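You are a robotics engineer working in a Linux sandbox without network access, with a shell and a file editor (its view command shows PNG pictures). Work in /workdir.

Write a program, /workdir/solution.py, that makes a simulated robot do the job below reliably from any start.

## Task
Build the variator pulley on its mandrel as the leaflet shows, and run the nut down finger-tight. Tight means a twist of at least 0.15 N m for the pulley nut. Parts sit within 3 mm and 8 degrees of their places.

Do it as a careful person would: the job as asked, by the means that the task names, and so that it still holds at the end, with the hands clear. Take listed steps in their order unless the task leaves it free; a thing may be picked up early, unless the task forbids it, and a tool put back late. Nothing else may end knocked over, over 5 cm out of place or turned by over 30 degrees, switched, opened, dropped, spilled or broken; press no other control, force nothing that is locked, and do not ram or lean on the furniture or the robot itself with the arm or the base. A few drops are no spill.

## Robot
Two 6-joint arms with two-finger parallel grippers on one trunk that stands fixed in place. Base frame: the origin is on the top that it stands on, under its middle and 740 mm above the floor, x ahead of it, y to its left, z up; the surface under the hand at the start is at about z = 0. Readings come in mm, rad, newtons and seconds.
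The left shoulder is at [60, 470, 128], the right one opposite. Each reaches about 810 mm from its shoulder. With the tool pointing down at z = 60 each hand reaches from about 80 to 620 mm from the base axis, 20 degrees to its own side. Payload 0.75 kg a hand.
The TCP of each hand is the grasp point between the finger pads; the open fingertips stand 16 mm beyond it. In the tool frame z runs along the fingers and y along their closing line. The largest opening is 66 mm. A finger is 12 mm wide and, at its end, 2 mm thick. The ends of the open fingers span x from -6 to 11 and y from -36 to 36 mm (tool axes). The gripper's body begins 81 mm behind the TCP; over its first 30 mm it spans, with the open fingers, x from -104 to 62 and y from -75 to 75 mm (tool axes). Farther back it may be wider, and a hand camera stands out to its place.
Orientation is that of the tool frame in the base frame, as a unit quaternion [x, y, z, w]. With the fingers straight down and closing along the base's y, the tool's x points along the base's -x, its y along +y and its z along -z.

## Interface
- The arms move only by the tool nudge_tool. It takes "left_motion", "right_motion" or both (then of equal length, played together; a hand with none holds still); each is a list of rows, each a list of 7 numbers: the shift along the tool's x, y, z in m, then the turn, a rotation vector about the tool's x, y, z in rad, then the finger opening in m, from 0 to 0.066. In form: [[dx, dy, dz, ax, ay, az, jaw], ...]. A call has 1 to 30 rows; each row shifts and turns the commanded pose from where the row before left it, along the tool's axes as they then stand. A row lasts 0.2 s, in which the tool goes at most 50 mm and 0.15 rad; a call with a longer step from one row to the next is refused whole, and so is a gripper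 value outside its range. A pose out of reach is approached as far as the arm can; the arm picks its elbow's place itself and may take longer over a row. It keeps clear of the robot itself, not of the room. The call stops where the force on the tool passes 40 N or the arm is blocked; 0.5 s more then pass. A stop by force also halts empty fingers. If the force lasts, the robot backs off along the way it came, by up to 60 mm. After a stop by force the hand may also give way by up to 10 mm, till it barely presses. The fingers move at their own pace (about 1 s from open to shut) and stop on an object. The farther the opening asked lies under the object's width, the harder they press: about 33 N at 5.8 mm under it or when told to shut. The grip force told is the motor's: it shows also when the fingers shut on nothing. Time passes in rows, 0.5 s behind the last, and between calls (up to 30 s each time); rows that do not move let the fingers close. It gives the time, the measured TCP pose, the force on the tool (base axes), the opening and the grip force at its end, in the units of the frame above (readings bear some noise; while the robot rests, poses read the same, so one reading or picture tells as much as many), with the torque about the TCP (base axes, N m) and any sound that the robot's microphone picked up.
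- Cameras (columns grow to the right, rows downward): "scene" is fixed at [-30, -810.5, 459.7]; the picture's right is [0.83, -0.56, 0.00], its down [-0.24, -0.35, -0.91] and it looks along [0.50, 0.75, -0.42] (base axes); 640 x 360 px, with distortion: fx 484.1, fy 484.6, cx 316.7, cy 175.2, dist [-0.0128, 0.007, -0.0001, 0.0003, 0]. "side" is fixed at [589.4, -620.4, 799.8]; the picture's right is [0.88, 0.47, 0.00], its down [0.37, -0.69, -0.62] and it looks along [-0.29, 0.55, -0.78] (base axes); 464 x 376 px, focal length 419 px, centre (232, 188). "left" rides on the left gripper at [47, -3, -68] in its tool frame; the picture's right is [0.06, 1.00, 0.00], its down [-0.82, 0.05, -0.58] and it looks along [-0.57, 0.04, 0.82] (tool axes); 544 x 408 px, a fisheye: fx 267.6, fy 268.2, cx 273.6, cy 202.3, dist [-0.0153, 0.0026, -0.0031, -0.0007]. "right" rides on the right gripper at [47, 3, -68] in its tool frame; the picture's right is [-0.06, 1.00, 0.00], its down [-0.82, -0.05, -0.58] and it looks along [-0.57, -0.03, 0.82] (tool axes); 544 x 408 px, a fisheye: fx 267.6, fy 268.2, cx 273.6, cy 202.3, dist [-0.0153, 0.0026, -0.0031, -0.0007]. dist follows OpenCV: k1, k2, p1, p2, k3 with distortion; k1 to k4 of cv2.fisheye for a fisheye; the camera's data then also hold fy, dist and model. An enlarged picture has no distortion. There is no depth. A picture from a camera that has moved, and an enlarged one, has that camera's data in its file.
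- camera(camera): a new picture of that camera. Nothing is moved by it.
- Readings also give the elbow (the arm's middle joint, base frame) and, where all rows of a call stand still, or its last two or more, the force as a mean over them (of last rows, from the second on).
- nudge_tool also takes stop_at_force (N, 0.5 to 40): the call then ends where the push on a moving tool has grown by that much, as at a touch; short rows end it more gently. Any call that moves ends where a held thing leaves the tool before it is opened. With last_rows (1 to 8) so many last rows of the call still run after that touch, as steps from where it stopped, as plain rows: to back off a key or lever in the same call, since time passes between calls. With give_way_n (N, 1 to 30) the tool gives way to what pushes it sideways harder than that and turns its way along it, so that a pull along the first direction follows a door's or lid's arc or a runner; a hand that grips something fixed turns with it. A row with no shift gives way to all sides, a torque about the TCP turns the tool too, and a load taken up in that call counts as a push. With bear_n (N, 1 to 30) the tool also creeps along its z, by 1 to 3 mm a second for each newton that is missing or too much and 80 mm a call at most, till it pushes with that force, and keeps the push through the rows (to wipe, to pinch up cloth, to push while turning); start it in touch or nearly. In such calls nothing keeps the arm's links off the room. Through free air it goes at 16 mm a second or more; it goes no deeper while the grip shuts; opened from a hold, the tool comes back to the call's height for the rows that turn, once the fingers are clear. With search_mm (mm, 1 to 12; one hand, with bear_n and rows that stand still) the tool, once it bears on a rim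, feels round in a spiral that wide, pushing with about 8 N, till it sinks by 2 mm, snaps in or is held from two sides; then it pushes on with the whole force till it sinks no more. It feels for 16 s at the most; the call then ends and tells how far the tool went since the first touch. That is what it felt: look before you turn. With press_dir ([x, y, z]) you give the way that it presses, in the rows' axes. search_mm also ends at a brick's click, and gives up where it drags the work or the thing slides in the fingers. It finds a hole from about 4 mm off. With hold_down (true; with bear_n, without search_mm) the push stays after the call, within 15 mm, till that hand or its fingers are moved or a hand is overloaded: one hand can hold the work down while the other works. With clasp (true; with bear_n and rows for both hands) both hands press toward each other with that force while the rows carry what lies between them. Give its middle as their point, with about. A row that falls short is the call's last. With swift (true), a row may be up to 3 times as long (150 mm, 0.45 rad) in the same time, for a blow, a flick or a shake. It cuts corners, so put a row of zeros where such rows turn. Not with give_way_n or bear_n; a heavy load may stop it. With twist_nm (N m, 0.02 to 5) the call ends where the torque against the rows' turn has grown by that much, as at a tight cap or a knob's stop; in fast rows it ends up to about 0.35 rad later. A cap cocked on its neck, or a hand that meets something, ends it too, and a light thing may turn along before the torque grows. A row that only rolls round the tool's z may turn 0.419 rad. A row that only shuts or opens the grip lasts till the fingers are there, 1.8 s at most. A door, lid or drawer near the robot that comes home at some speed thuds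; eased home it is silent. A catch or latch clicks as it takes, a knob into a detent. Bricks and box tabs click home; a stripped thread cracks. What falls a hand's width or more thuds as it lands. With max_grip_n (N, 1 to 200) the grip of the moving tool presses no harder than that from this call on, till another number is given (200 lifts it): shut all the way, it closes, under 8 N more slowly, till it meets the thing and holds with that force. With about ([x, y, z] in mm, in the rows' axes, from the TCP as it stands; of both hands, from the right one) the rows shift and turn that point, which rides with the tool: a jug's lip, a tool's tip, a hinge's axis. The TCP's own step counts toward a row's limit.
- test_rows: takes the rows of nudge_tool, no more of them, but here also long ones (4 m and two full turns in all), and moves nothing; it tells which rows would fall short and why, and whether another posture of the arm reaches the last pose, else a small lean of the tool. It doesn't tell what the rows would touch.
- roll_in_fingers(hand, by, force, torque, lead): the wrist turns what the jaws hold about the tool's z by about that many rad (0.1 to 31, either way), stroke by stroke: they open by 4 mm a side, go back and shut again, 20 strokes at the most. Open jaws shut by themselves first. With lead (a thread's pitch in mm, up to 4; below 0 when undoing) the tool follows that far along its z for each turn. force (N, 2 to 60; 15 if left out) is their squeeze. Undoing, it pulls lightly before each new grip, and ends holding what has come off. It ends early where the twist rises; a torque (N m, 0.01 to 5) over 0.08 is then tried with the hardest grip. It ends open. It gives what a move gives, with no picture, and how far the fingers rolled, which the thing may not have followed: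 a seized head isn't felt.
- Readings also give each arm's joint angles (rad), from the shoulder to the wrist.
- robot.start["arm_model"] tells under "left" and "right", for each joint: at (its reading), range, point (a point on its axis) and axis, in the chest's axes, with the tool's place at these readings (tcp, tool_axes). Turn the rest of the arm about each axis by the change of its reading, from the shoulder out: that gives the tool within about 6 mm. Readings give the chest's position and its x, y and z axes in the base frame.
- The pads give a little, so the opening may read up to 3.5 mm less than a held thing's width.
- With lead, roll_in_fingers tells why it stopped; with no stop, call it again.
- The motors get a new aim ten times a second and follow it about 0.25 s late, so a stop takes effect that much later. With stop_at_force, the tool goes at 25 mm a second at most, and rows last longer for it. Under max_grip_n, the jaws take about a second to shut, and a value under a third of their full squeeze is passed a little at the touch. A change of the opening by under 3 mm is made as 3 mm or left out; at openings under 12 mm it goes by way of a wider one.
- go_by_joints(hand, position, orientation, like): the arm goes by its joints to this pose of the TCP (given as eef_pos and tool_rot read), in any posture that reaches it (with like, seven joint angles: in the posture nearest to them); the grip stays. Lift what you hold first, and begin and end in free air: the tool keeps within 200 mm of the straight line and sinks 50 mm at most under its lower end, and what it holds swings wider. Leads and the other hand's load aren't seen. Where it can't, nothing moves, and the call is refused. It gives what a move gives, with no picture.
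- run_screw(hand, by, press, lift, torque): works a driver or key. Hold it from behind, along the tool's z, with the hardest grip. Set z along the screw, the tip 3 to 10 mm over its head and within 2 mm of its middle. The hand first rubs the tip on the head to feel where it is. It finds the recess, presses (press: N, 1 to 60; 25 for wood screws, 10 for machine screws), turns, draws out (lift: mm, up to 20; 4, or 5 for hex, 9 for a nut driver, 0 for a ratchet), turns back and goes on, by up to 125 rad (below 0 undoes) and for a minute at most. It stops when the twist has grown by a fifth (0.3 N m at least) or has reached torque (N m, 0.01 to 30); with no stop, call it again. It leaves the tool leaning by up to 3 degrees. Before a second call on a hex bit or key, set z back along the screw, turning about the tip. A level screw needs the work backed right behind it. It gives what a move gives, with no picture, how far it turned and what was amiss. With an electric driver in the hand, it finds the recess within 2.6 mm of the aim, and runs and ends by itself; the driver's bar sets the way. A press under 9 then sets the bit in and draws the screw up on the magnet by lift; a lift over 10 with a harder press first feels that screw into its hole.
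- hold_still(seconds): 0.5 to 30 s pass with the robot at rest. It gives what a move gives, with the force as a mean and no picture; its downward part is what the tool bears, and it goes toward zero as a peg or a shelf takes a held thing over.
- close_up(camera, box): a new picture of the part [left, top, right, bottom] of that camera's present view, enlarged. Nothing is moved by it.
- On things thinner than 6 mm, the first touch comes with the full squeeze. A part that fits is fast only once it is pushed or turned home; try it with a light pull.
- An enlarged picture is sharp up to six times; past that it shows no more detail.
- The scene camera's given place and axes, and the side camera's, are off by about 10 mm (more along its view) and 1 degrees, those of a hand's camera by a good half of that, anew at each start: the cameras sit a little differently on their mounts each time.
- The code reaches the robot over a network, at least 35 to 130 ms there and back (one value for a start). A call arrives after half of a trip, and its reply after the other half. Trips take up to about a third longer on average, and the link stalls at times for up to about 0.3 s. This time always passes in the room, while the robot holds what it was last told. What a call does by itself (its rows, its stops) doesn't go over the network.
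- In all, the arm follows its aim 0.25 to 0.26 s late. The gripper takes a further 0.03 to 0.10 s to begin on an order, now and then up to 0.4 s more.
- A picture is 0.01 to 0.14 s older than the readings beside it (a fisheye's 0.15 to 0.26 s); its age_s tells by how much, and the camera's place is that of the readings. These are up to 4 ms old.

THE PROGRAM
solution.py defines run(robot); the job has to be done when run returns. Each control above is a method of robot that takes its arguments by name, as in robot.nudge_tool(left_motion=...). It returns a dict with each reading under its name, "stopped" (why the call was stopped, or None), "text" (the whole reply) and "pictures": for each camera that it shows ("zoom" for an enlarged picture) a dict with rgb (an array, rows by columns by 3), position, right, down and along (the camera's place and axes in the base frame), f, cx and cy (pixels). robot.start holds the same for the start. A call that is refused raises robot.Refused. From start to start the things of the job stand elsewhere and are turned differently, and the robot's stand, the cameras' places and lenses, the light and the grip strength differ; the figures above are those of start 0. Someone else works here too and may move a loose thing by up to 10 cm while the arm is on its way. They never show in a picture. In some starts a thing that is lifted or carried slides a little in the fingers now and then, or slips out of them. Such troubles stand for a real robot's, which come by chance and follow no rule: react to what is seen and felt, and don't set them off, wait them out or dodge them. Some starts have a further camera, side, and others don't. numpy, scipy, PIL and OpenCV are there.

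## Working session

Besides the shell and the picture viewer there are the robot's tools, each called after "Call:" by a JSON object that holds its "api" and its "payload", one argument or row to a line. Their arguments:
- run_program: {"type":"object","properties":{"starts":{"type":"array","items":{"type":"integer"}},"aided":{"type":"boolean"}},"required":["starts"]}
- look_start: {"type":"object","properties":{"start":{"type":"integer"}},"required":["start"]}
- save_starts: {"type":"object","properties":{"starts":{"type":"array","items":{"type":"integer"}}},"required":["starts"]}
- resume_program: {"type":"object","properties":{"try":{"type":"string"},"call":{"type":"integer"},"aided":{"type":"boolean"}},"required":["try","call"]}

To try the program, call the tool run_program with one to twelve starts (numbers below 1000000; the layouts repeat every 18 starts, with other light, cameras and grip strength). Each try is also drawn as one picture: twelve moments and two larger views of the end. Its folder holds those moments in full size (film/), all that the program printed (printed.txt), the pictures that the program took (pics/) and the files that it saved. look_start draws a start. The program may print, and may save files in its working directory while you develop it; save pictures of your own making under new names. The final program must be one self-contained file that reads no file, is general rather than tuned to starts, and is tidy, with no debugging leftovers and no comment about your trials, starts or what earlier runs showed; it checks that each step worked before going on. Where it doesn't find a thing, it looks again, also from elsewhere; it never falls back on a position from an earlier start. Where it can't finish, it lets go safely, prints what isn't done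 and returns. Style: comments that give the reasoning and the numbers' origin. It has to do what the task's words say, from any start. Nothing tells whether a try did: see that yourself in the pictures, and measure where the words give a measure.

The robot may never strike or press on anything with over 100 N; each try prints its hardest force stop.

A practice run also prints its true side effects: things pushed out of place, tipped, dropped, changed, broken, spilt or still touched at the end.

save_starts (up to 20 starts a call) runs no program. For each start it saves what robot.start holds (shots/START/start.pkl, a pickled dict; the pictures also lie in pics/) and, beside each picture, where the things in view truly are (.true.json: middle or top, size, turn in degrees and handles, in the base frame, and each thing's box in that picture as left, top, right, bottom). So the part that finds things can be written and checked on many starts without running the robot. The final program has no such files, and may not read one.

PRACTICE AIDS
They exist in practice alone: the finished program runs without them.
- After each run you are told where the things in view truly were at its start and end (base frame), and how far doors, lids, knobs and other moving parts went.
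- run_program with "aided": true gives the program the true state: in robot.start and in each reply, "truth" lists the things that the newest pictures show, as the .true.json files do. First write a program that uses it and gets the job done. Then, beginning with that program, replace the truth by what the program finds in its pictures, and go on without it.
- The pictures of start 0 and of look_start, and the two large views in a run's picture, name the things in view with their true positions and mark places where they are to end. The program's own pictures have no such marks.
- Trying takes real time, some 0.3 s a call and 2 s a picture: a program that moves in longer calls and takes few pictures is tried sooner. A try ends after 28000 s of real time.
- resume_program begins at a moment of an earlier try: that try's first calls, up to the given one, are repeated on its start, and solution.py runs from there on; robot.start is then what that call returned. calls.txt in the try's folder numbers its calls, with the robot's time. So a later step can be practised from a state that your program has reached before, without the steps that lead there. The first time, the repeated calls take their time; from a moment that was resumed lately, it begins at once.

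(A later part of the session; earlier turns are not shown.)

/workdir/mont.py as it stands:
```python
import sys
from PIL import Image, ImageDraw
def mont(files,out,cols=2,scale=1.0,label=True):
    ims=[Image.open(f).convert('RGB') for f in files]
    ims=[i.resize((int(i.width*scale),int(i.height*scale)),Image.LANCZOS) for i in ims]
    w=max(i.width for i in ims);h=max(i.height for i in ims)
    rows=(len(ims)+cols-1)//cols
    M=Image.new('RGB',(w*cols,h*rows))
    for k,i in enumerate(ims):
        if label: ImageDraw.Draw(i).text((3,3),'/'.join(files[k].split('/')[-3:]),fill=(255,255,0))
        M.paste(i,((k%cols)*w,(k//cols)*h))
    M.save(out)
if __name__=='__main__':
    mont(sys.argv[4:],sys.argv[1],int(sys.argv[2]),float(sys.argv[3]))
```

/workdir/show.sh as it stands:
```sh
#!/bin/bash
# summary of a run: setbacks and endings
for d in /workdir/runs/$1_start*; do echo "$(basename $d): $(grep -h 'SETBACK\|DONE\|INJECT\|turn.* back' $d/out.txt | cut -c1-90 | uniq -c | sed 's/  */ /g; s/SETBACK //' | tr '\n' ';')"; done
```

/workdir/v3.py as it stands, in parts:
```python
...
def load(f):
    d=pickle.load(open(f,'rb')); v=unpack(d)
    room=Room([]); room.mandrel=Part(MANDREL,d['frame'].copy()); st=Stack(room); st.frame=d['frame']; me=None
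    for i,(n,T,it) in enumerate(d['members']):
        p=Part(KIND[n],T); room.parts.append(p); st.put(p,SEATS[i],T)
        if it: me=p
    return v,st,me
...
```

Call:
{"api": "run_program", "payload": {
  "starts": [0,2,5,6]
}}

```text
start 0: the program ran to its end; ended at 1043 s after 564 calls; force stops 0; side effects: none; picture: runs/030_start0/film.png
truly, at the start (base frame, mm): steel bush middle [361.0, 151.0, 17.0], turned 87.0 degrees; sliding pulley face middle [159.0, 35.0, 19.0], turned 27.0 degrees; ramp plate middle [429.0, 235.0, 5.0], turned 24.0 degrees; roller weight middle [291.0, -270.0, 17.0], turned -90.0 degrees; roller weight middle [291.0, -315.0, 17.0], turned -91.0 degrees; roller weight middle [291.0, -360.0, 17.0], turned -90.0 degrees; roller weight middle [329.0, -270.0, 17.0], turned -90.0 degrees; roller weight middle [329.0, -315.0, 17.0], turned -90.0 degrees; roller weight middle [329.0, -360.0, 17.0], turned -90.0 degrees; slide guide middle [330.0, -139.0, 20.0], turned 106.0 degrees; slide guide middle [439.0, -263.0, 18.0], turned 93.0 degrees; slide guide middle [309.0, -392.0, 18.0], turned 153.0 degrees; thick washer middle [417.0, -394.0, 18.0], turned -90.0 degrees; pulley nut middle [217.0, -189.0, 7.0], turned -30.0 degrees; leaflet middle [623.0, -153.0, 133.0], turned -88.0 degrees
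truly, at the end (base frame, mm): steel bush middle [390.0, -110.0, 61.0], turned -42.0 degrees; sliding pulley face middle [390.0, -111.0, 63.0], turned 123.0 degrees; ramp plate middle [429.0, 235.0, 5.0], turned 24.0 degrees; roller weight middle [404.0, -83.0, 69.0], turned -148.0 degrees; roller weight middle [416.0, -109.0, 67.0], turned -177.0 degrees; roller weight middle [291.0, -360.0, 17.0], turned -90.0 degrees; roller weight middle [404.0, -133.0, 67.0], turned 123.0 degrees; roller weight middle [255.0, -51.0, 9.0], turned -120.0 degrees; roller weight middle [329.0, -360.0, 17.0], turned -90.0 degrees; slide guide middle [330.0, -139.0, 20.0], turned 106.0 degrees; slide guide middle [439.0, -263.0, 18.0], turned 93.0 degrees; slide guide middle [309.0, -392.0, 18.0], turned 153.0 degrees; thick washer middle [417.0, -394.0, 18.0], turned -90.0 degrees; pulley nut middle [217.0, -189.0, 7.0], turned -30.0 degrees
steel bush: injected drop
sliding face: the fingers missed it
roller: injected drop
roller: something is in the way
roller: something is in the way
roller: something is in the way
roller: something is in the way
roller: something is in the way
roller: something is in the way
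roller: something is in the way
roller: something is in the way
roller: something is in the way
roller: something is in the way
Not done: the roller could not be built in. Still to do: 4 x roller, 1 x ramp plate, 3 x slide guide, 1 x washer, 1 x nut, tightening the nut.

start 2: the program ran to its end; ended at 1568 s after 839 calls; force stops 0; side effects: none; picture: runs/030_start2/film.png
truly, at the start (base frame, mm): steel bush middle [361.0, 169.0, 17.0], turned 111.0 degrees; sliding pulley face middle [195.0, 172.0, 19.0], turned -125.0 degrees; ramp plate middle [367.0, 467.0, 5.0], turned -171.0 degrees; roller weight middle [291.0, -120.0, 17.0], turned -90.0 degrees; roller weight middle [291.0, -165.0, 17.0], turned -90.0 degrees; roller weight middle [291.0, -210.0, 17.0], turned -90.0 degrees; roller weight middle [329.0, -120.0, 17.0], turned -90.0 degrees; roller weight middle [329.0, -165.0, 17.0], turned -90.0 degrees; roller weight middle [329.0, -210.0, 17.0], turned -96.0 degrees; slide guide middle [473.0, -39.0, 10.0], turned 177.0 degrees; slide guide middle [209.0, -155.0, 10.0], turned -106.0 degrees; slide guide middle [282.0, 52.0, 10.0], turned -154.0 degrees; thick washer middle [417.0, -244.0, 18.0], turned -90.0 degrees; pulley nut middle [243.0, 360.0, 7.0], turned -114.0 degrees; leaflet middle [608.0, 72.0, 133.0], turned -89.0 degrees
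truly, at the end (base frame, mm): steel bush middle [390.0, 40.0, 61.0], turned 71.0 degrees; sliding pulley face middle [390.0, 41.0, 63.0], turned -124.0 degrees; ramp plate middle [390.0, 40.0, 82.0], turned 115.0 degrees; roller weight middle [376.0, 19.0, 67.0], turned 56.0 degrees; roller weight middle [416.0, 38.0, 67.0], turned -4.0 degrees; roller weight middle [378.0, 64.0, 67.0], turned 116.0 degrees; roller weight middle [401.0, 17.0, 67.0], turned -64.0 degrees; roller weight middle [404.0, 62.0, 67.0], turned -124.0 degrees; roller weight middle [364.0, 42.0, 67.0], turned -4.0 degrees; slide guide middle [360.0, 61.0, 80.0], turned 146.0 degrees; slide guide middle [387.0, 3.0, 80.0], turned -95.0 degrees; slide guide middle [423.0, 56.0, 80.0], turned 26.0 degrees; thick washer middle [390.0, 39.0, 89.0], turned -101.0 degrees; pulley nut middle [390.0, 40.0, 97.0], turned -174.0 degrees
steel bush: injected drop
roller: injected drop
slide guide: injected drop
washer: injected drop
nut: injected drop
The pulley is built, and the nut is down and tight with about 0.32 N m.

start 5: the program ran to its end; ended at 1535 s after 813 calls; force stops 0; side effects: none; picture: runs/030_start5/film.png
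truly, at the start (base frame, mm): steel bush middle [164.0, -11.0, 17.0], turned -43.0 degrees; sliding pulley face middle [201.0, 183.0, 19.0], turned 79.0 degrees; ramp plate middle [435.0, 355.0, 5.0], turned 119.0 degrees; roller weight middle [241.0, -120.0, 17.0], turned -90.0 degrees; roller weight middle [241.0, -165.0, 17.0], turned -90.0 degrees; roller weight middle [241.0, -210.0, 17.0], turned -90.0 degrees; roller weight middle [279.0, -120.0, 17.0], turned -90.0 degrees; roller weight middle [279.0, -165.0, 17.0], turned -90.0 degrees; roller weight middle [279.0, -210.0, 17.0], turned -90.0 degrees; slide guide middle [406.0, 205.0, 10.0], turned -109.0 degrees; slide guide middle [513.0, -269.0, 10.0], turned 111.0 degrees; slide guide middle [367.0, 178.0, 10.0], turned 55.0 degrees; thick washer middle [367.0, -244.0, 18.0], turned -90.0 degrees; pulley nut middle [201.0, 45.0, 7.0], turned 65.0 degrees; leaflet middle [584.0, 40.0, 133.0], turned -90.0 degrees
truly, at the end (base frame, mm): steel bush middle [340.0, 40.0, 61.0], turned 178.0 degrees; sliding pulley face middle [340.0, 40.0, 63.0], turned 1.0 degrees; ramp plate middle [340.0, 40.0, 82.0], turned 120.0 degrees; roller weight middle [354.0, 18.0, 67.0], turned -59.0 degrees; roller weight middle [352.0, 63.0, 67.0], turned -119.0 degrees; roller weight middle [314.0, 38.0, 67.0], turned -179.0 degrees; roller weight middle [366.0, 40.0, 67.0], turned 1.0 degrees; roller weight middle [326.0, 61.0, 67.0], turned -59.0 degrees; roller weight middle [328.0, 16.0, 67.0], turned -119.0 degrees; slide guide middle [340.0, 3.0, 80.0], turned -89.0 degrees; slide guide middle [307.0, 58.0, 80.0], turned 151.0 degrees; slide guide middle [372.0, 58.0, 80.0], turned 31.0 degrees; thick washer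 middle [341.0, 40.0, 89.0], turned 26.0 degrees; pulley nut middle [340.0, 40.0, 97.0], turned 116.0 degrees
steel bush: injected drop
sliding face: the fingers missed it
roller: injected drop
slide guide: injected drop
slide guide: no grip on it is within reach
washer: injected drop
nut: injected drop
nut: it cannot be made out in the fingers
The pulley is built, and the nut is down and tight with about 0.33 N m.

start 6: the program ran to its end; ended at 908 s after 479 calls; force stops 0; side effects: none; picture: runs/030_start6/film.png
truly, at the start (base frame, mm): steel bush middle [325.0, 234.0, 17.0], turned 113.0 degrees; sliding pulley face middle [149.0, 139.0, 19.0], turned -169.0 degrees; ramp plate middle [399.0, 389.0, 5.0], turned -94.0 degrees; roller weight middle [191.0, -70.0, 17.0], turned -90.0 degrees; roller weight middle [191.0, -115.0, 17.0], turned -90.0 degrees; roller weight middle [193.0, -160.0, 17.0], turned -88.0 degrees; roller weight middle [229.0, -70.0, 17.0], turned -90.0 degrees; roller weight middle [229.0, -115.0, 17.0], turned -90.0 degrees; roller weight middle [229.0, -160.0, 17.0], turned -90.0 degrees; slide guide middle [323.0, 155.0, 20.0], turned -120.0 degrees; slide guide middle [500.0, -202.0, 10.0], turned -117.0 degrees; slide guide middle [225.0, -195.0, 18.0], turned -88.0 degrees; thick washer middle [317.0, -194.0, 18.0], turned -90.0 degrees; pulley nut middle [144.0, 44.0, 7.0], turned 72.0 degrees; leaflet middle [508.0, 91.0, 133.0], turned -96.0 degrees
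truly, at the end (base frame, mm): steel bush middle [290.0, 90.0, 61.0], turned -137.0 degrees; sliding pulley face middle [289.0, 90.0, 63.0], turned -122.0 degrees; ramp plate middle [399.0, 389.0, 5.0], turned -94.0 degrees; roller weight middle [301.0, 67.0, 67.0], turned -62.0 degrees; roller weight middle [191.0, -115.0, 17.0], turned -90.0 degrees; roller weight middle [193.0, -160.0, 17.0], turned -88.0 degrees; roller weight middle [319.0, 89.0, 69.0], turned -101.0 degrees; roller weight middle [177.0, 191.0, 9.0], turned -61.0 degrees; roller weight middle [229.0, -160.0, 17.0], turned -90.0 degrees; slide guide middle [323.0, 155.0, 20.0], turned -120.0 degrees; slide guide middle [500.0, -202.0, 10.0], turned -117.0 degrees; slide guide middle [225.0, -195.0, 18.0], turned -88.0 degrees; thick washer middle [317.0, -194.0, 18.0], turned -90.0 degrees; pulley nut middle [144.0, 44.0, 7.0], turned 72.0 degrees
steel bush: injected drop
sliding face: the fingers missed it
sliding face: it is not as it was
roller: injected drop
roller: something is in the way
roller: something is in the way
roller: something is in the way
roller: something is in the way
roller: something is in the way
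roller: something is in the way
roller: something is in the way
roller: something is in the way
roller: something is in the way
Not done: the roller could not be built in. Still to do: 5 x roller, 1 x ramp plate, 3 x slide guide, 1 x washer, 1 x nut, tightening the nut.
```

```bash
cd /workdir && ./show.sh 030; for s in 0 6; do echo == $s; grep -v "creep\|sink\|firm" runs/030_start$s/out.txt | cut -c1-170 | grep -A45 "INJECT roller"; done
```

```text
030_start0:  1 INJECT steel bush [ 16.61 17.32 134.4 ]; 1 injected drop; 1 the fingers missed it; 1 INJECT roller [ 19.69 -33.43 126.9 ]; 1 injected drop; 10 something is in the way; 1 NOT DONE the roller could not be built in;
030_start2:  1 INJECT steel bush [ 0. -0. 134.4]; 1 injected drop; 1 INJECT roller [ -0.1 -45.19 115.95]; 1 injected drop; 1 INJECT slide guide [ -9.82 -45.52 118.57]; 1 injected drop; 1 turn back -3.4; 1 turned back -0.4; 1 INJECT washer [ 31.29 -29.64 118.66]; 1 injected drop; 1 INJECT nut [ 0. -0. 107.17]; 1 injected drop; 1 DONE 0.32 0.5;
030_start5:  1 INJECT steel bush [-19.24 -20.64 131.42]; 1 injected drop; 1 the fingers missed it; 1 INJECT roller [ 13.71 -23.47 111.53]; 1 injected drop; 1 INJECT slide guide [ 27.69 11.76 122.3 ]; 1 injected drop; 1 no grip on it is within reach; 1 turn back 16.2; 1 turned back 0.5; 1 INJECT washer [ 18.04 -9.81 119.51]; 1 injected drop; 1 INJECT nut [ -0. 0. 115.31]; 1 injected drop; 1 it cannot be made out in the fingers; 1 DONE 0.32 0.39;
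030_start6:  1 INJECT steel bush [ 2.68 -5.55 132.54]; 1 injected drop; 1 the fingers missed it; 1 it is not as it was; 1 INJECT roller [ 45.49 -9.49 124.24]; 1 injected drop; 9 something is in the way; 1 NOT DONE the roller could not be built in;
== 0
INJECT roller [ 19.69 -33.43 126.9 ]
SETBACK injected drop
search roller [ 409.74 -143.08  136.02]
  stack 0.75 241 [0.01 0.71 0.24] [ 0.01 -0.07  0.02]
    [k027]
    [k028]
   colour 0.0
  SEATED roller 0.0 9 0.6 1.8 [ 0.58  0.18 -0.03 -1.37 -0.79  0.87]
  stack 0.75 240 [-0. -0. -0.] [ 0.02 -0.07 -0.  ]
    [k029]
    [k030]
   colour 0.0
  SEATED roller 0.0 5 1.6 1.9 [ 1.53 -0.55 -0.02  0.   -0.58 -1.82]
  stack 0.75 242 [ 0. -0. -0.] [ 0.02 -0.07 -0.  ]
    [k031]
    [k032]
   colour 0.66
  SEATED roller 0.47 19 0.7 8.0 [ 0.03 -0.67 -0.02 -0.9   0.52 -7.98]
  stack 0.75 243 [-0.  0.  0.] [ 0.02 -0.07  0.  ]
    [k033]
    [k034]
   colour 0.0
  SEATED roller 0.0 16 0.3 0.9 [ 0.11  0.28 -0.03  0.72  0.42  0.42]
  stack 0.75 240 [0. 0. 0.] [ 0.01 -0.07  0.  ]
    [k035]
    [k036]
   colour 0.0
  SEATED roller 0.0 34 2.0 6.5 [ 1.69  0.99  0.01  0.    6.5  -0.01]
  stack 0.75 241 [-0.  0.  0.] [ 0.02 -0.07 -0.  ]
    [k037]
    [k038]
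   colour 0.0
  SEATED roller 0.0 16 1.7 6.1 [ 0.54  1.66 -0.07 -5.32  3.07 -0.21]
find_on [(0.49, 29)]
  stack 0.69 185 [-0.22 -1.45 -0.86] [-0.08  0.31 -0.06]
    [k039]
    [k040]
   colour 0.0
  SEATED roller 0.0 -31 2.8 3.6 [ 2.75 -0.65  0.04 -0.39 -0.22  3.61]
  stack 0.69 187 [ 0. -0.  0.] [-0.08  0.3   0.  ]
    [k041]
    [k042]
   colour 0.0
  SEATED roller 0.0 58 1.9 4.6 [-1.87 -0.37 -0.03 -0.   -4.62 -0.09]
  stack 0.69 188 [ 0. -0. -0.] [-0.08  0.29  0.  ]
    [k043]
== 6
INJECT roller [ 45.49  -9.49 124.24]
SETBACK injected drop
search roller [320.39  80.47 142.27]
  stack 0.78 256 [ 0.13  0.93 -0.15] [0.13 0.   0.12]
    [k032]
    [k033]
   colour 0.54
  SEATED roller 0.43 7 1.4 6.8 [-1.31  0.6  -0.04 -0.    2.82  6.2 ]
  stack 0.78 256 [0. 0. 0.] [ 0.13  0.01 -0.  ]
    [k034]
    [k035]
   colour 0.0
  SEATED roller 0.0 47 1.8 3.2 [ 1.24  1.36 -0.02 -2.73  1.58  0.35]
  stack 0.77 253 [ 0.  0. -0.] [0.13 0.01 0.  ]
    [k036]
    [k037]
   colour 0.0
  SEATED roller 0.0 -4 1.8 3.9 [ 0.49  1.7   0.   -0.04 -0.02 -3.9 ]
  stack 0.78 256 [-0. -0. -0.] [0.13 0.01 0.  ]
    [k038]
    [k039]
   colour 0.0
  SEATED roller 0.0 42 1.6 1.8 [-0.79 -1.39  0.12 -0.   -1.81 -0.33]
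  stack 0.78 255 [-0. -0. -0.] [0.13 0.01 0.  ]
    [k040]
    [k041]
   colour 0.0
  SEATED roller 0.0 48 1.8 3.5 [ 0.85  1.57  0.04 -3.04  1.75  0.11]
find_on [(0.65, 76), (0.44, 10)]
  stack 0.76 236 [ 0.45 -0.04  0.46] [-0.1   0.32  0.04]
    [k042]
    [k043]
   colour 0.5
  SEATED roller 0.38 -4 0.5 2.8 [ 0.02  0.54  0.06 -0.   -0.44  2.73]
  stack 0.76 234 [ 0.  0. -0.] [-0.1   0.33  0.  ]
    [k044]
    [k045]
   colour 0.0
  SEATED roller 0.0 -41 0.4 4.2 [ 0.42  0.09 -0.03 -0.92  0.53 -4.05]
  stack 0.76 234 [ 0. -0. -0.] [-0.1   0.32 -0.  ]
    [k046]
    [k047]
   colour 0.0
  SEATED roller 0.0 36 1.5 3.8 [ 0.03 -1.53  0.04  1.6   0.92  3.27]
  stack 0.76 233 [-0.    0.01 -0.  ] [-0.09  0.32 -0.  ]
    [k048]
```

```bash
cd /workdir && python mont.py /tmp/m.png 2 0.9 runs/030_start0/k031_stack.jpg runs/030_start0/k039_stack.jpg runs/030_start6/k032_stack.jpg runs/030_start6/k042_stack.jpg; for s in 0 6; do grep "find_on\|examine\|choose\|search" runs/030_start$s/out.txt | cut -c1-150 | tail -8; done
```

```text
choose roller 3.7 right 0 skew [0. 0. 0.] [ 331.34 -271.59   17.74] 617.0
choose roller 3.4 right 0 skew [0. 0. 0.] [ 293.19 -315.69   17.55] 660.8
choose roller 3.4 right 0 skew [0. 0. 0.] [ 331.13 -316.29   18.  ] 704.9
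choose roller 19.8 right 0 skew [0. 0. 0.] [260. -50.   9.] 765.7
choose roller 28.8 right 0 skew [0. 0. 0.] [260. -50.   9.] 823.9
choose roller 57.3 right 0 skew [0. 0. 0.] [260. -50.   9.] 888.0
choose roller 75.3 right 0 skew [0. 0. 0.] [260. -50.   9.] 946.4
choose roller 75.3 right 0 skew [0. 0. 0.] [260. -50.   9.] 973.0
search roller [320.39  80.47 142.27]
find_on [(0.65, 76), (0.44, 10)]
find_on [(0.58, 23), (0.5, 28)]
choose roller 4.3 left 0 skew [0. 0. 0.] [ 222.83 -116.58   17.29] 590.4
choose roller 3.4 left 0 skew [0. 0. 0.] [170. 190.   9.] 647.8
choose roller 11.6 left 0 skew [0. 0. 0.] [170. 190.   9.] 702.5
choose roller 12.5 left 0 skew [0. 0. 0.] [170. 190.   9.] 770.5
choose roller 20.6 left 0 skew [0. 0. 0.] [170. 190.   9.] 834.0
```

View /tmp/m.png

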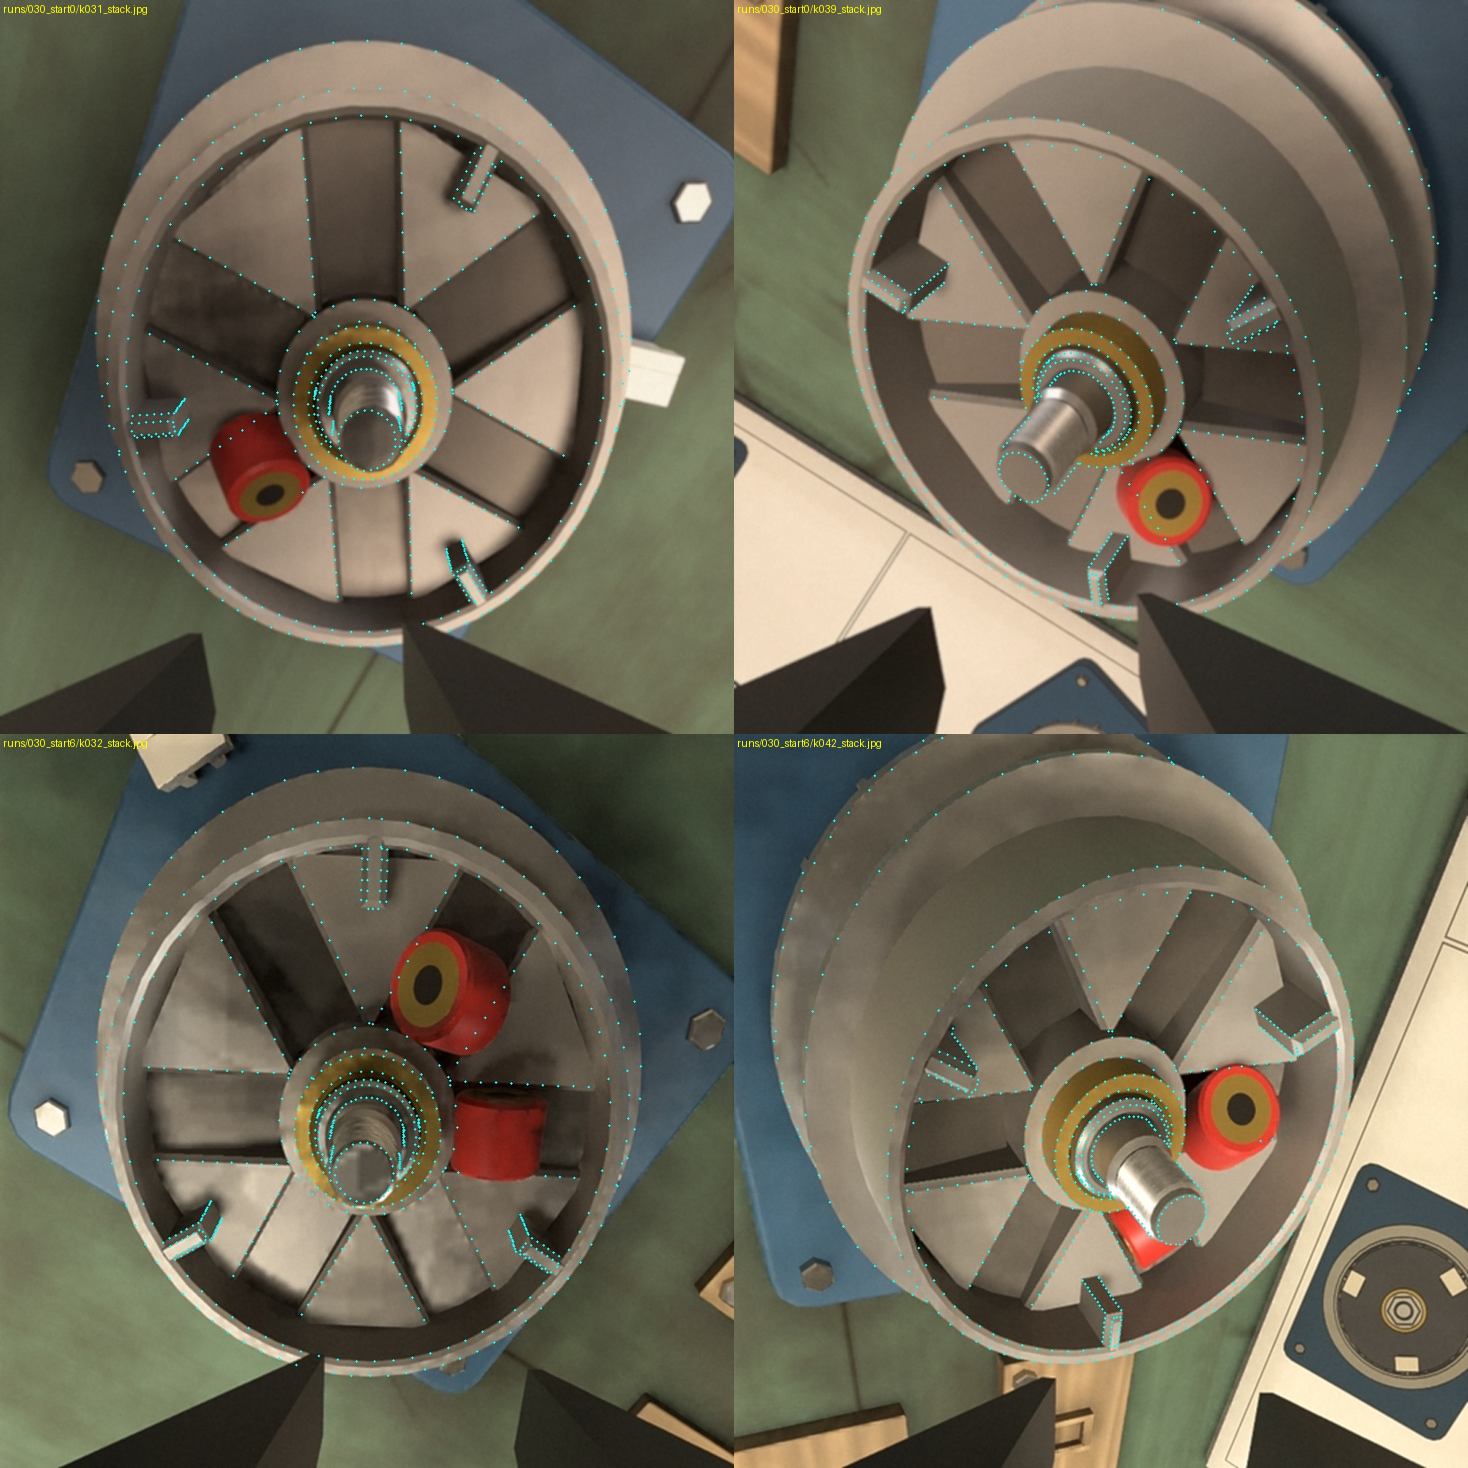

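```bash
cd /workdir && cat > z2.py <<'E'
import glob,re,collections
n=collections.Counter()
for f in sorted(glob.glob('runs/0[12]*/out.txt')):
    if int(f[5:8])<17: continue
    kind=None; phase=None
    for l in open(f):
        if l.startswith('choose'): kind=re.match(r'choose ([a-z ]+?) \d',l).group(1); phase='lift'
        if l.startswith('deliver'): phase='carry'
        m=re.match(r'\s+hold (\S+) (\S+) \[(.*)\]',l)
        if m:
            v=[float(x) for x in m.group(3).split()]; n[kind,phase]+=1
            if float(m.group(1))>.5 and (max(map(abs,v[:3]))>1.5 or max(map(abs,v[3:]))>6) and (phase=='carry' or abs(v[2])>1.5): print(f[5:-8],kind,phase,v)
        if 'left the tool' in l: print(f[5:-8],kind,phase,'LEFT',l[30:60])
print(n)
E
python z2.py
```

```text
017_start0 slide guide lift [-1.43, -0.78, 2.62, 1.32, -1.56, 1.11]
017_start4 washer carry [-0.38, -0.27, -0.61, 5.54, -11.66, 0.46]
018_start1 slide guide lift [0.38, -0.13, 4.35, 2.42, 9.27, 1.54]
018_start1 slide guide carry [-1.67, -0.06, 0.36, 0.68, -14.7, -0.3]
018_start1 slide guide carry [-0.96, 0.27, 1.71, -2.11, -3.86, -1.14]
018_start1 washer carry [0.21, 0.02, 3.4, 0.26, 0.48, -0.02]
018_start1 nut carry LEFT  (right hand): the held thing 
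018_start1 nut carry LEFT (right hand): the held thing l
018_start1 nut carry LEFT  (right hand): the held thing 
018_start1 nut carry LEFT (right hand): the held thing l
018_start1 nut carry LEFT (right hand): the held thing l
018_start2 slide guide lift [-1.38, 0.08, 1.84, -0.22, 0.03, -0.4]
018_start2 slide guide carry [0.76, -0.05, -1.53, 0.08, -1.22, -0.05]
018_start2 nut carry LEFT (left hand): the held thing le
018_start2 nut carry LEFT  (left hand): the held thing l
018_start2 nut carry LEFT  (left hand): the held thing l
018_start2 nut carry LEFT  (left hand): the held thing l
018_start2 nut carry LEFT  (left hand): the held thing l
018_start3 roller lift [1.54, -0.29, -2.91, 0.31, 0.0, -0.07]
018_start3 roller carry [-0.86, 0.14, 2.67, -0.21, 0.0, -0.33]
018_start4 roller carry [-0.11, -0.09, 1.67, 1.07, -0.01, -0.28]
018_start4 washer carry [-0.19, -0.08, 0.34, 2.24, -8.79, 0.11]
018_start4 nut carry LEFT (right hand): the held thing l
018_start5 slide guide lift [-1.78, -0.42, 2.56, 0.24, -0.97, 0.11]
018_start5 slide guide carry [1.29, 0.28, -1.92, -0.54, 0.51, -0.13]
018_start5 nut carry LEFT  (left hand): the held thing l
018_start5 nut carry LEFT (left hand): the held thing le
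018_start5 nut carry LEFT (left hand): the held thing le
018_start5 nut carry LEFT (left hand): the held thing le
018_start6 slide guide lift [-1.17, 0.62, 2.2, -1.3, -1.15, -0.25]
018_start6 slide guide carry [2.24, -0.64, -1.87, 1.59, 3.15, 1.01]
018_start6 nut carry LEFT (left hand): the held thing le
018_start6 nut carry LEFT  (left hand): the held thing l
018_start6 nut carry LEFT  (left hand): the held thing l
018_start6 nut carry LEFT  (left hand): the held thing l
018_start6 nut carry LEFT (left hand): the held thing le
018_start6 nut carry LEFT  (left hand): the held thing l
023_start10 slide guide carry [1.58, 0.17, -0.26, -0.74, 4.79, -0.26]
023_start12 steel bush lift LEFT ped: stopped in row 4 (left ha
023_start13 slide guide carry [2.04, 0.19, 0.94, -0.33, 3.85, 0.74]
023_start13 slide guide carry [-0.29, 0.13, 2.13, -0.04, -1.42, -0.15]
023_start13 slide guide carry [-0.33, -0.04, 2.18, 0.08, -2.02, 0.23]
023_start8 roller carry [-0.05, 0.04, 1.55, -0.16, 0.0, -0.55]
023_start8 roller lift [2.12, -0.35, -4.11, 0.34, 0.0, 0.19]
023_start8 roller carry [-1.52, 0.17, 4.1, -0.36, -0.0, -0.24]
023_start8 slide guide lift [-1.32, -0.25, 2.4, 0.04, -2.26, 0.04]
023_start8 washer carry [-0.21, -0.05, 0.24, 1.64, -9.07, 0.12]
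023_start9 roller carry [0.81, 0.04, 1.78, -0.29, 0.0, 0.1]
023_start9 slide guide carry [-0.61, 0.37, 3.75, -1.64, -0.79, -0.84]
024_start14 slide guide lift [-1.45, -0.75, 2.07, 1.6, -1.52, 0.7]
024_start14 slide guide carry [1.92, 0.84, -1.25, -2.63, 4.53, -1.61]
024_start15 roller carry [0.43, 0.12, 1.89, -1.25, -0.0, -0.43]
024_start16 roller carry [0.7, -0.1, 1.66, 0.85, -0.0, 0.16]
024_start16 nut carry [0.33, 0.48, 3.51, -2.45, -0.21, -0.22]
024_start28 sliding face carry [-0.0, 0.11, 3.1, -0.07, -0.02, 0.6]
024_start28 slide guide carry [0.2, 0.08, 2.7, -0.34, 0.11, -0.18]
024_start28 slide guide carry [3.71, 1.2, -1.42, -3.76, 7.78, -2.51]
024_start28 slide guide carry [-2.65, 0.06, 0.8, 0.24, -5.87, 0.53]
024_start30 slide guide lift [-1.72, -1.17, -1.84, -0.14, -4.06, 1.72]
024_start30 slide guide lift [-1.16, -0.26, 2.68, 0.87, 1.56, 0.17]
026_start28 slide guide carry [-0.05, -0.36, 1.95, 0.87, 0.08, 0.42]
026_start28 slide guide carry [0.51, -0.01, 2.76, 0.03, 0.53, -0.57]
026_start28 nut carry [0.68, -0.35, 5.24, 2.33, 1.83, -0.58]
026_start30 slide guide lift [1.5, 2.75, -9.52, 6.95, -24.36, -12.47]
026_start30 slide guide carry [-4.25, 0.67, 7.53, -4.4, 22.2, -1.02]
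026_start37 slide guide lift [-0.84, -0.09, 2.08, 1.63, 7.04, 1.29]
026_start37 slide guide carry [0.4, -0.04, 0.51, 0.28, 6.37, -0.06]
027_start54 slide guide carry [0.53, 0.22, 1.95, -0.6, 1.85, -0.08]
027_start54 slide guide carry [2.06, 0.4, -1.41, -1.18, 4.62, -0.57]
027_start56 roller lift [1.69, 0.2, -3.04, 0.71, -0.0, -0.41]
027_start56 roller carry [-1.18, -0.04, 2.77, 0.2, -0.0, -0.04]
027_start56 slide guide lift [-1.81, 0.02, 2.6, 0.75, -2.35, 0.79]
027_start59 roller carry [0.89, -0.09, 1.67, 0.97, 0.0, -0.31]
027_start59 slide guide lift [-1.42, -0.16, 2.18, 0.4, -2.97, 0.45]
027_start59 slide guide carry [0.35, -0.11, 1.9, 0.29, 0.69, -0.33]
027_start59 slide guide carry [1.56, 0.11, 2.11, 0.05, 2.87, -0.46]
027_start62 slide guide lift [-2.38, -0.16, 2.11, -0.67, -1.27, 0.06]
027_start62 nut lift [0.11, -0.32, 1.56, 0.61, 1.1, 0.09]
027_start63 slide guide carry [-1.62, 0.25, 1.96, -1.19, -1.9, -0.93]
027_start65 sliding face carry LEFT ped: stopped in row 3 (left ha
027_start65 sliding face carry [0.2, 0.01, 2.51, 0.03, -0.1, -0.35]
027_start65 roller carry [-0.02, 0.14, 2.66, -1.35, 0.01, -0.2]
027_start65 nut carry [-0.15, 0.05, 2.6, -0.66, -3.99, 0.27]
027_start66 slide guide lift [1.75, 1.22, 2.54, -5.71, 8.47, -2.28]
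027_start66 slide guide carry [-1.91, -0.18, 1.7, 2.21, -13.24, 2.35]
028_start69 roller carry [1.5, 0.2, 3.12, -1.82, -0.0, -0.72]
028_start69 slide guide carry [-0.39, 0.1, 3.23, -0.69, -1.31, 0.75]
028_start69 slide guide lift [-1.23, -0.23, 1.65, 0.6, -1.22, -0.05]
028_start69 slide guide carry [-0.02, -0.06, 2.34, -0.31, -1.4, 0.26]
028_start70 roller carry [0.83, -0.03, 3.05, 0.08, -0.0, 0.14]
028_start70 slide guide lift [-0.41, 0.29, 2.72, -1.11, 1.31, -0.63]
028_start70 slide guide carry [-0.87, -0.07, 1.52, 0.7, -0.78, 0.2]
028_start70 washer carry [-1.0, 0.02, 0.14, -1.45, -8.78, 0.43]
028_start71 slide guide carry [0.42, 0.02, 2.28, -0.06, 1.94, -0.2]
028_start71 slide guide carry [-0.14, 0.08, 1.73, -0.47, -1.34, 0.58]
028_start75 roller lift [1.44, -0.5, -2.97, -0.14, -0.0, -0.01]
028_start75 roller carry [-0.89, 0.26, 2.64, 0.32, 0.0, -0.05]
028_start75 slide guide lift [-0.42, -0.04, 1.58, 0.11, -0.05, 0.46]
028_start82 ramp plate carry LEFT ped: stopped in row 1 (left ha
029_start100 sliding face carry LEFT ped: stopped in row 11 (left h
029_start73 sliding face carry LEFT pped: stopped in row 3 (right 
029_start73 slide guide lift [-0.67, -0.08, 2.98, 1.1, 7.14, 0.84]
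029_start86 slide guide lift [-1.15, -0.24, 2.75, -1.57, 2.68, -0.58]
029_start91 roller lift [0.97, -0.36, -2.46, -0.08, 0.0, 0.23]
029_start91 roller carry [-0.91, 0.22, 2.65, 0.23, 0.0, -0.22]
029_start91 slide guide carry [1.74, 0.05, -0.95, -0.51, 4.64, -0.27]
029_start91 slide guide carry [-0.4, -0.01, 2.72, -0.02, 13.27, 0.08]
Counter({('roller', 'lift'): 335, ('roller', 'carry'): 335, ('slide guide', 'carry'): 220, ('slide guide', 'lift'): 209, ('ramp plate', 'lift'): 60, ('ramp plate', 'carry'): 60, ('steel bush', 'lift'): 55, ('steel bush', 'carry'): 55, ('sliding face', 'lift'): 55, ('nut', 'lift'): 55, ('nut', 'carry'): 55, ('sliding face', 'carry'): 54, ('washer', 'carry'): 48, ('washer', 'lift'): 45})
```

```bash
cd /workdir && ls shots/7/pics; grep -l "test_rows" *.py old/*/* runs/*/solution.py 2>/dev/null | head; python - <<'E'
import pickle,numpy as np
np.set_printoptions(precision=2,suppress=True)
s=pickle.load(open('shots/7/start.pkl','rb')); m=s['arm_model']['right']
for k,v in m.items(): print(k,np.array(v))
E
python mont.py /tmp/m.png 2 1.5 shots/7/pics/*scene.png shots/7/pics/*side.png 2>&1 | tail -1
```

```text
000_left.json
000_left.png
000_left.true.json
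000_right.json
000_right.png
000_right.true.json
000_scene.json
000_scene.png
000_scene.true.json
000_side.json
000_side.png
000_side.true.json
runs/009_start3/solution.py
runs/014_start25/solution.py
runs/022_start7/solution.py
at [ 1.06  0.34  0.    0.94 -0.    1.88  1.06]
range [[-3.05  3.05]
 [-1.82  1.22]
 [ 0.    0.  ]
 [ 0.03  3.11]
 [-3.05  3.05]
 [-1.83  2.2 ]
 [-3.05  3.05]]
point [[  60.  -470.   -48. ]
 [  60.  -470.     0. ]
 [  60.  -470.     0. ]
 [ 136.4 -333.7  262.9]
 [ 230.1 -166.6  320.5]
 [ 276.9  -83.1  349.4]
 [ 276.3  -84.3  244.6]]
axis [[ 0.    0.    1.  ]
 [-0.87  0.49  0.  ]
 [ 0.    0.    0.  ]
 [-0.87  0.49  0.  ]
 [ 0.47  0.84  0.29]
 [-0.87  0.49 -0.  ]
 [-0.01 -0.01 -1.  ]]
slides [False False False False False False False]
tcp [275.7 -85.5 149.6]
tool_axes [[-1.   -0.    0.01]
 [-0.    1.   -0.01]
 [-0.01 -0.01 -1.  ]]
```

View /tmp/m.png

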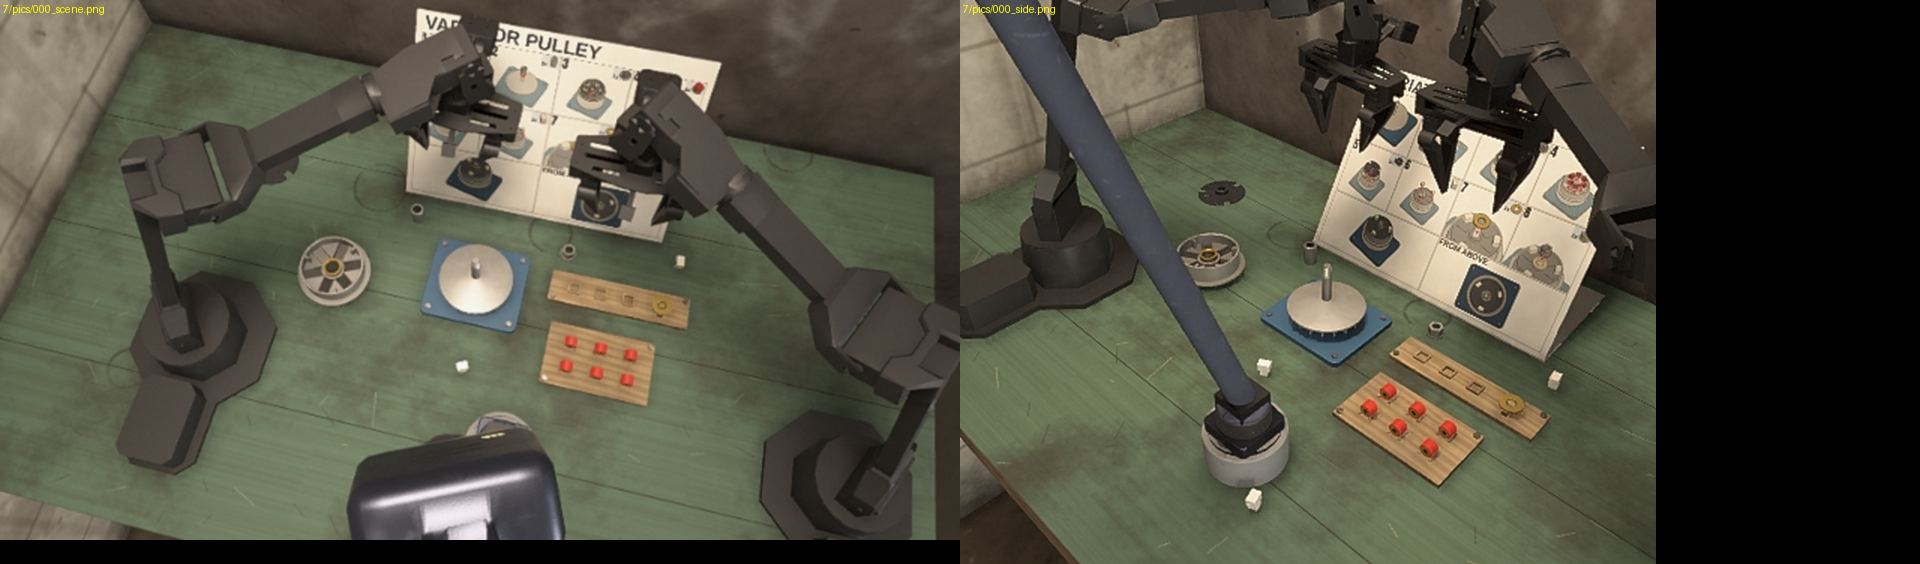

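```bash
cd /workdir && grep -n -B25 -A22 "test_rows" runs/022_start7/solution.py | cut -c1-220 | tail -70; cut -c1-260 runs/022_start7/printed.txt | head -50; cut -c1-250 runs/022_start7/out.txt | head -40
```

```text
2131-                if attempt:
2132-                    hand = self.lookout.visit(part.middle, 170, 25, sides)
2133-                sides.append(unit(part.middle - hand.camera[:3, 3]))
2134-                if self.stack.confirms(self.stack.look(hand), part):
2135-                    return
2136-        self.lose(part, part.middle)
2137-        raise Setback('it is not in its seat')
2138-
2139-
2140-def run(robot):
2141-    job = Job(robot)
2142-    try:
2143-        job.run()
2144-    except (GivenUp, Setback, robot.Refused) as reason:
2145-        left = collections.Counter(seat.kind.name for seat in (job.stack.empty_seats() if job.stack else SEATS))
2146-        print(f'Not done: {reason}. Still to do:', *(f'{n} x {name},' for name, n in left.items()), 'tightening the nut.')
2147-        say('NOT DONE', reason)  # DBG
2148-    job.withdraw()
2149-
2150-
2151-def run(robot):
2152-    h=Hand(robot,'right'); c=h.chain
2153-    print('hand',c.hand,c.upper,c.lower)
2154-    def test(T):
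2155-        r=inv(h.command)@T
2156:        try: t=robot.test_rows(right_motion=[np.r_[r[:3,3]/1000,rotvec(r),.03].tolist()])['text']
2157-        except robot.Refused as e: t='REF '+str(e)
2158-        return t.replace('\n',' ')[:420]
2159-    for p in [(-45,-60,40),(60,-100,40),(60,-200,200),(100,-60,40)]:
2160-        T=pose(p,DOWN); print(p,np.round(c.inverse(T),2),test(T))
2161-    for q in ([1.45,.0,1.2,0,1.5,0],[1.45,-.8,1.2,0,1.5,0],[1.45,.5,1.2,0,1.0,0],[1.9,.3,1.2,0,1.5,0],[1.9,-.5,1.2,0,1.5,0],[-1.6,.3,1.2,0,1.5,0],[2.6,.3,1.2,0,1.5,0]):
2162-        T=c.forward(np.array(q)); print(q,np.round(T[:3,3]),test(T))
2163-
2164-def say(*a): pass
hand 199.8180172056564 [ 59.53144154   0.         299.97844414] 300.0380975809572
(-45, -60, 40) [1.82 0.36 1.72 0.   1.06 1.82] right hand would fall short: row 1 (row 1: the arm would meet the robot's body; short by 246.0 mm and 0.0 rad; no clear posture reaches the last pose from here)
(60, -100, 40) [1.57 0.21 1.95 0.   0.97 1.57] right hand would fall short: row 1 (row 1: the arm would meet the robot's body; short by 133.0 mm and 0.0 rad; no clear posture reaches the last pose from here; it does with the tool turned by [0.0, 0.524, 0.0] ra
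(60, -200, 200) [ 1.57 -0.29  1.97  0.    1.46  1.57] right hand would fall short: row 1 (row 1: the arm would meet the robot's body; short by 86.0 mm and 0.0 rad; no clear posture reaches the last pose from here; it does with the tool turned by [0.0, 0.524, 0
(100, -60, 40) [1.47 0.33 1.77 0.   1.04 1.47] right hand would fall short: row 1 (row 1: the arm would meet the robot's body; short by 94.0 mm and 0.0 rad; no clear posture reaches the last pose from here; it does with the tool turned by [0.0, 0.524, 0.0] rad
[1.45, 0.0, 1.2, 0, 1.5, 0] [111. -49. 356.] right hand would fall short: row 1 (row 1: the arm would meet the robot's body; short by 60.0 mm and 0.489 rad; no clear posture reaches the last pose from here; it does with the tool turned by [0.035, 0.227, 0.105]
[1.45, -0.8, 1.2, 0, 1.5, 0] [  76. -339.  591.] right hand would fall short: row 1 (row 1: the arm would meet the robot's body; short by 68.0 mm and 0.279 rad; no clear posture reaches the last pose from here; it does with the tool turned by [-0.017, -0.087, 
[1.45, 0.5, 1.2, 0, 1.0, 0] [130. 105. 143.] right hand would fall short: row 1 (row 1: the arm would meet the robot's body; short by 109.0 mm and 0.593 rad; no clear posture reaches the last pose from here; it does with the tool turned by [0.052, 0.471, 0.227
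[1.9, 0.3, 1.2, 0, 1.5, 0] [-93. -22. 220.] right hand would fall short: row 1 (row 1: the arm would meet the robot's body; short by 256.0 mm and 1.292 rad; no clear posture reaches the last pose from here)
[1.9, -0.5, 1.2, 0, 1.5, 0] [ -25. -221.  532.] right hand would fall short: row 1 (row 1: the arm would meet the robot's body; short by 218.0 mm and 1.082 rad; no clear posture reaches the last pose from here; it does with the tool turned by [0.105, -0.297, -
[-1.6, 0.3, 1.2, 0, 1.5, 0] [  46. -943.  220.] right hand would fall short: row 1 (row 1: the arm would meet the robot's body; short by 323.0 mm and 0.593 rad; no clear posture reaches the last pose from here)
[2.6, 0.3, 1.2, 0, 1.5, 0] [-345. -226.  220.] right hand would fall short: row 1 (row 1: the arm would meet the robot's body; short by 502.0 mm and 2.042 rad; no clear posture reaches the last pose from here)cut: runs/022_start7/out.txt: No such file or directory
```

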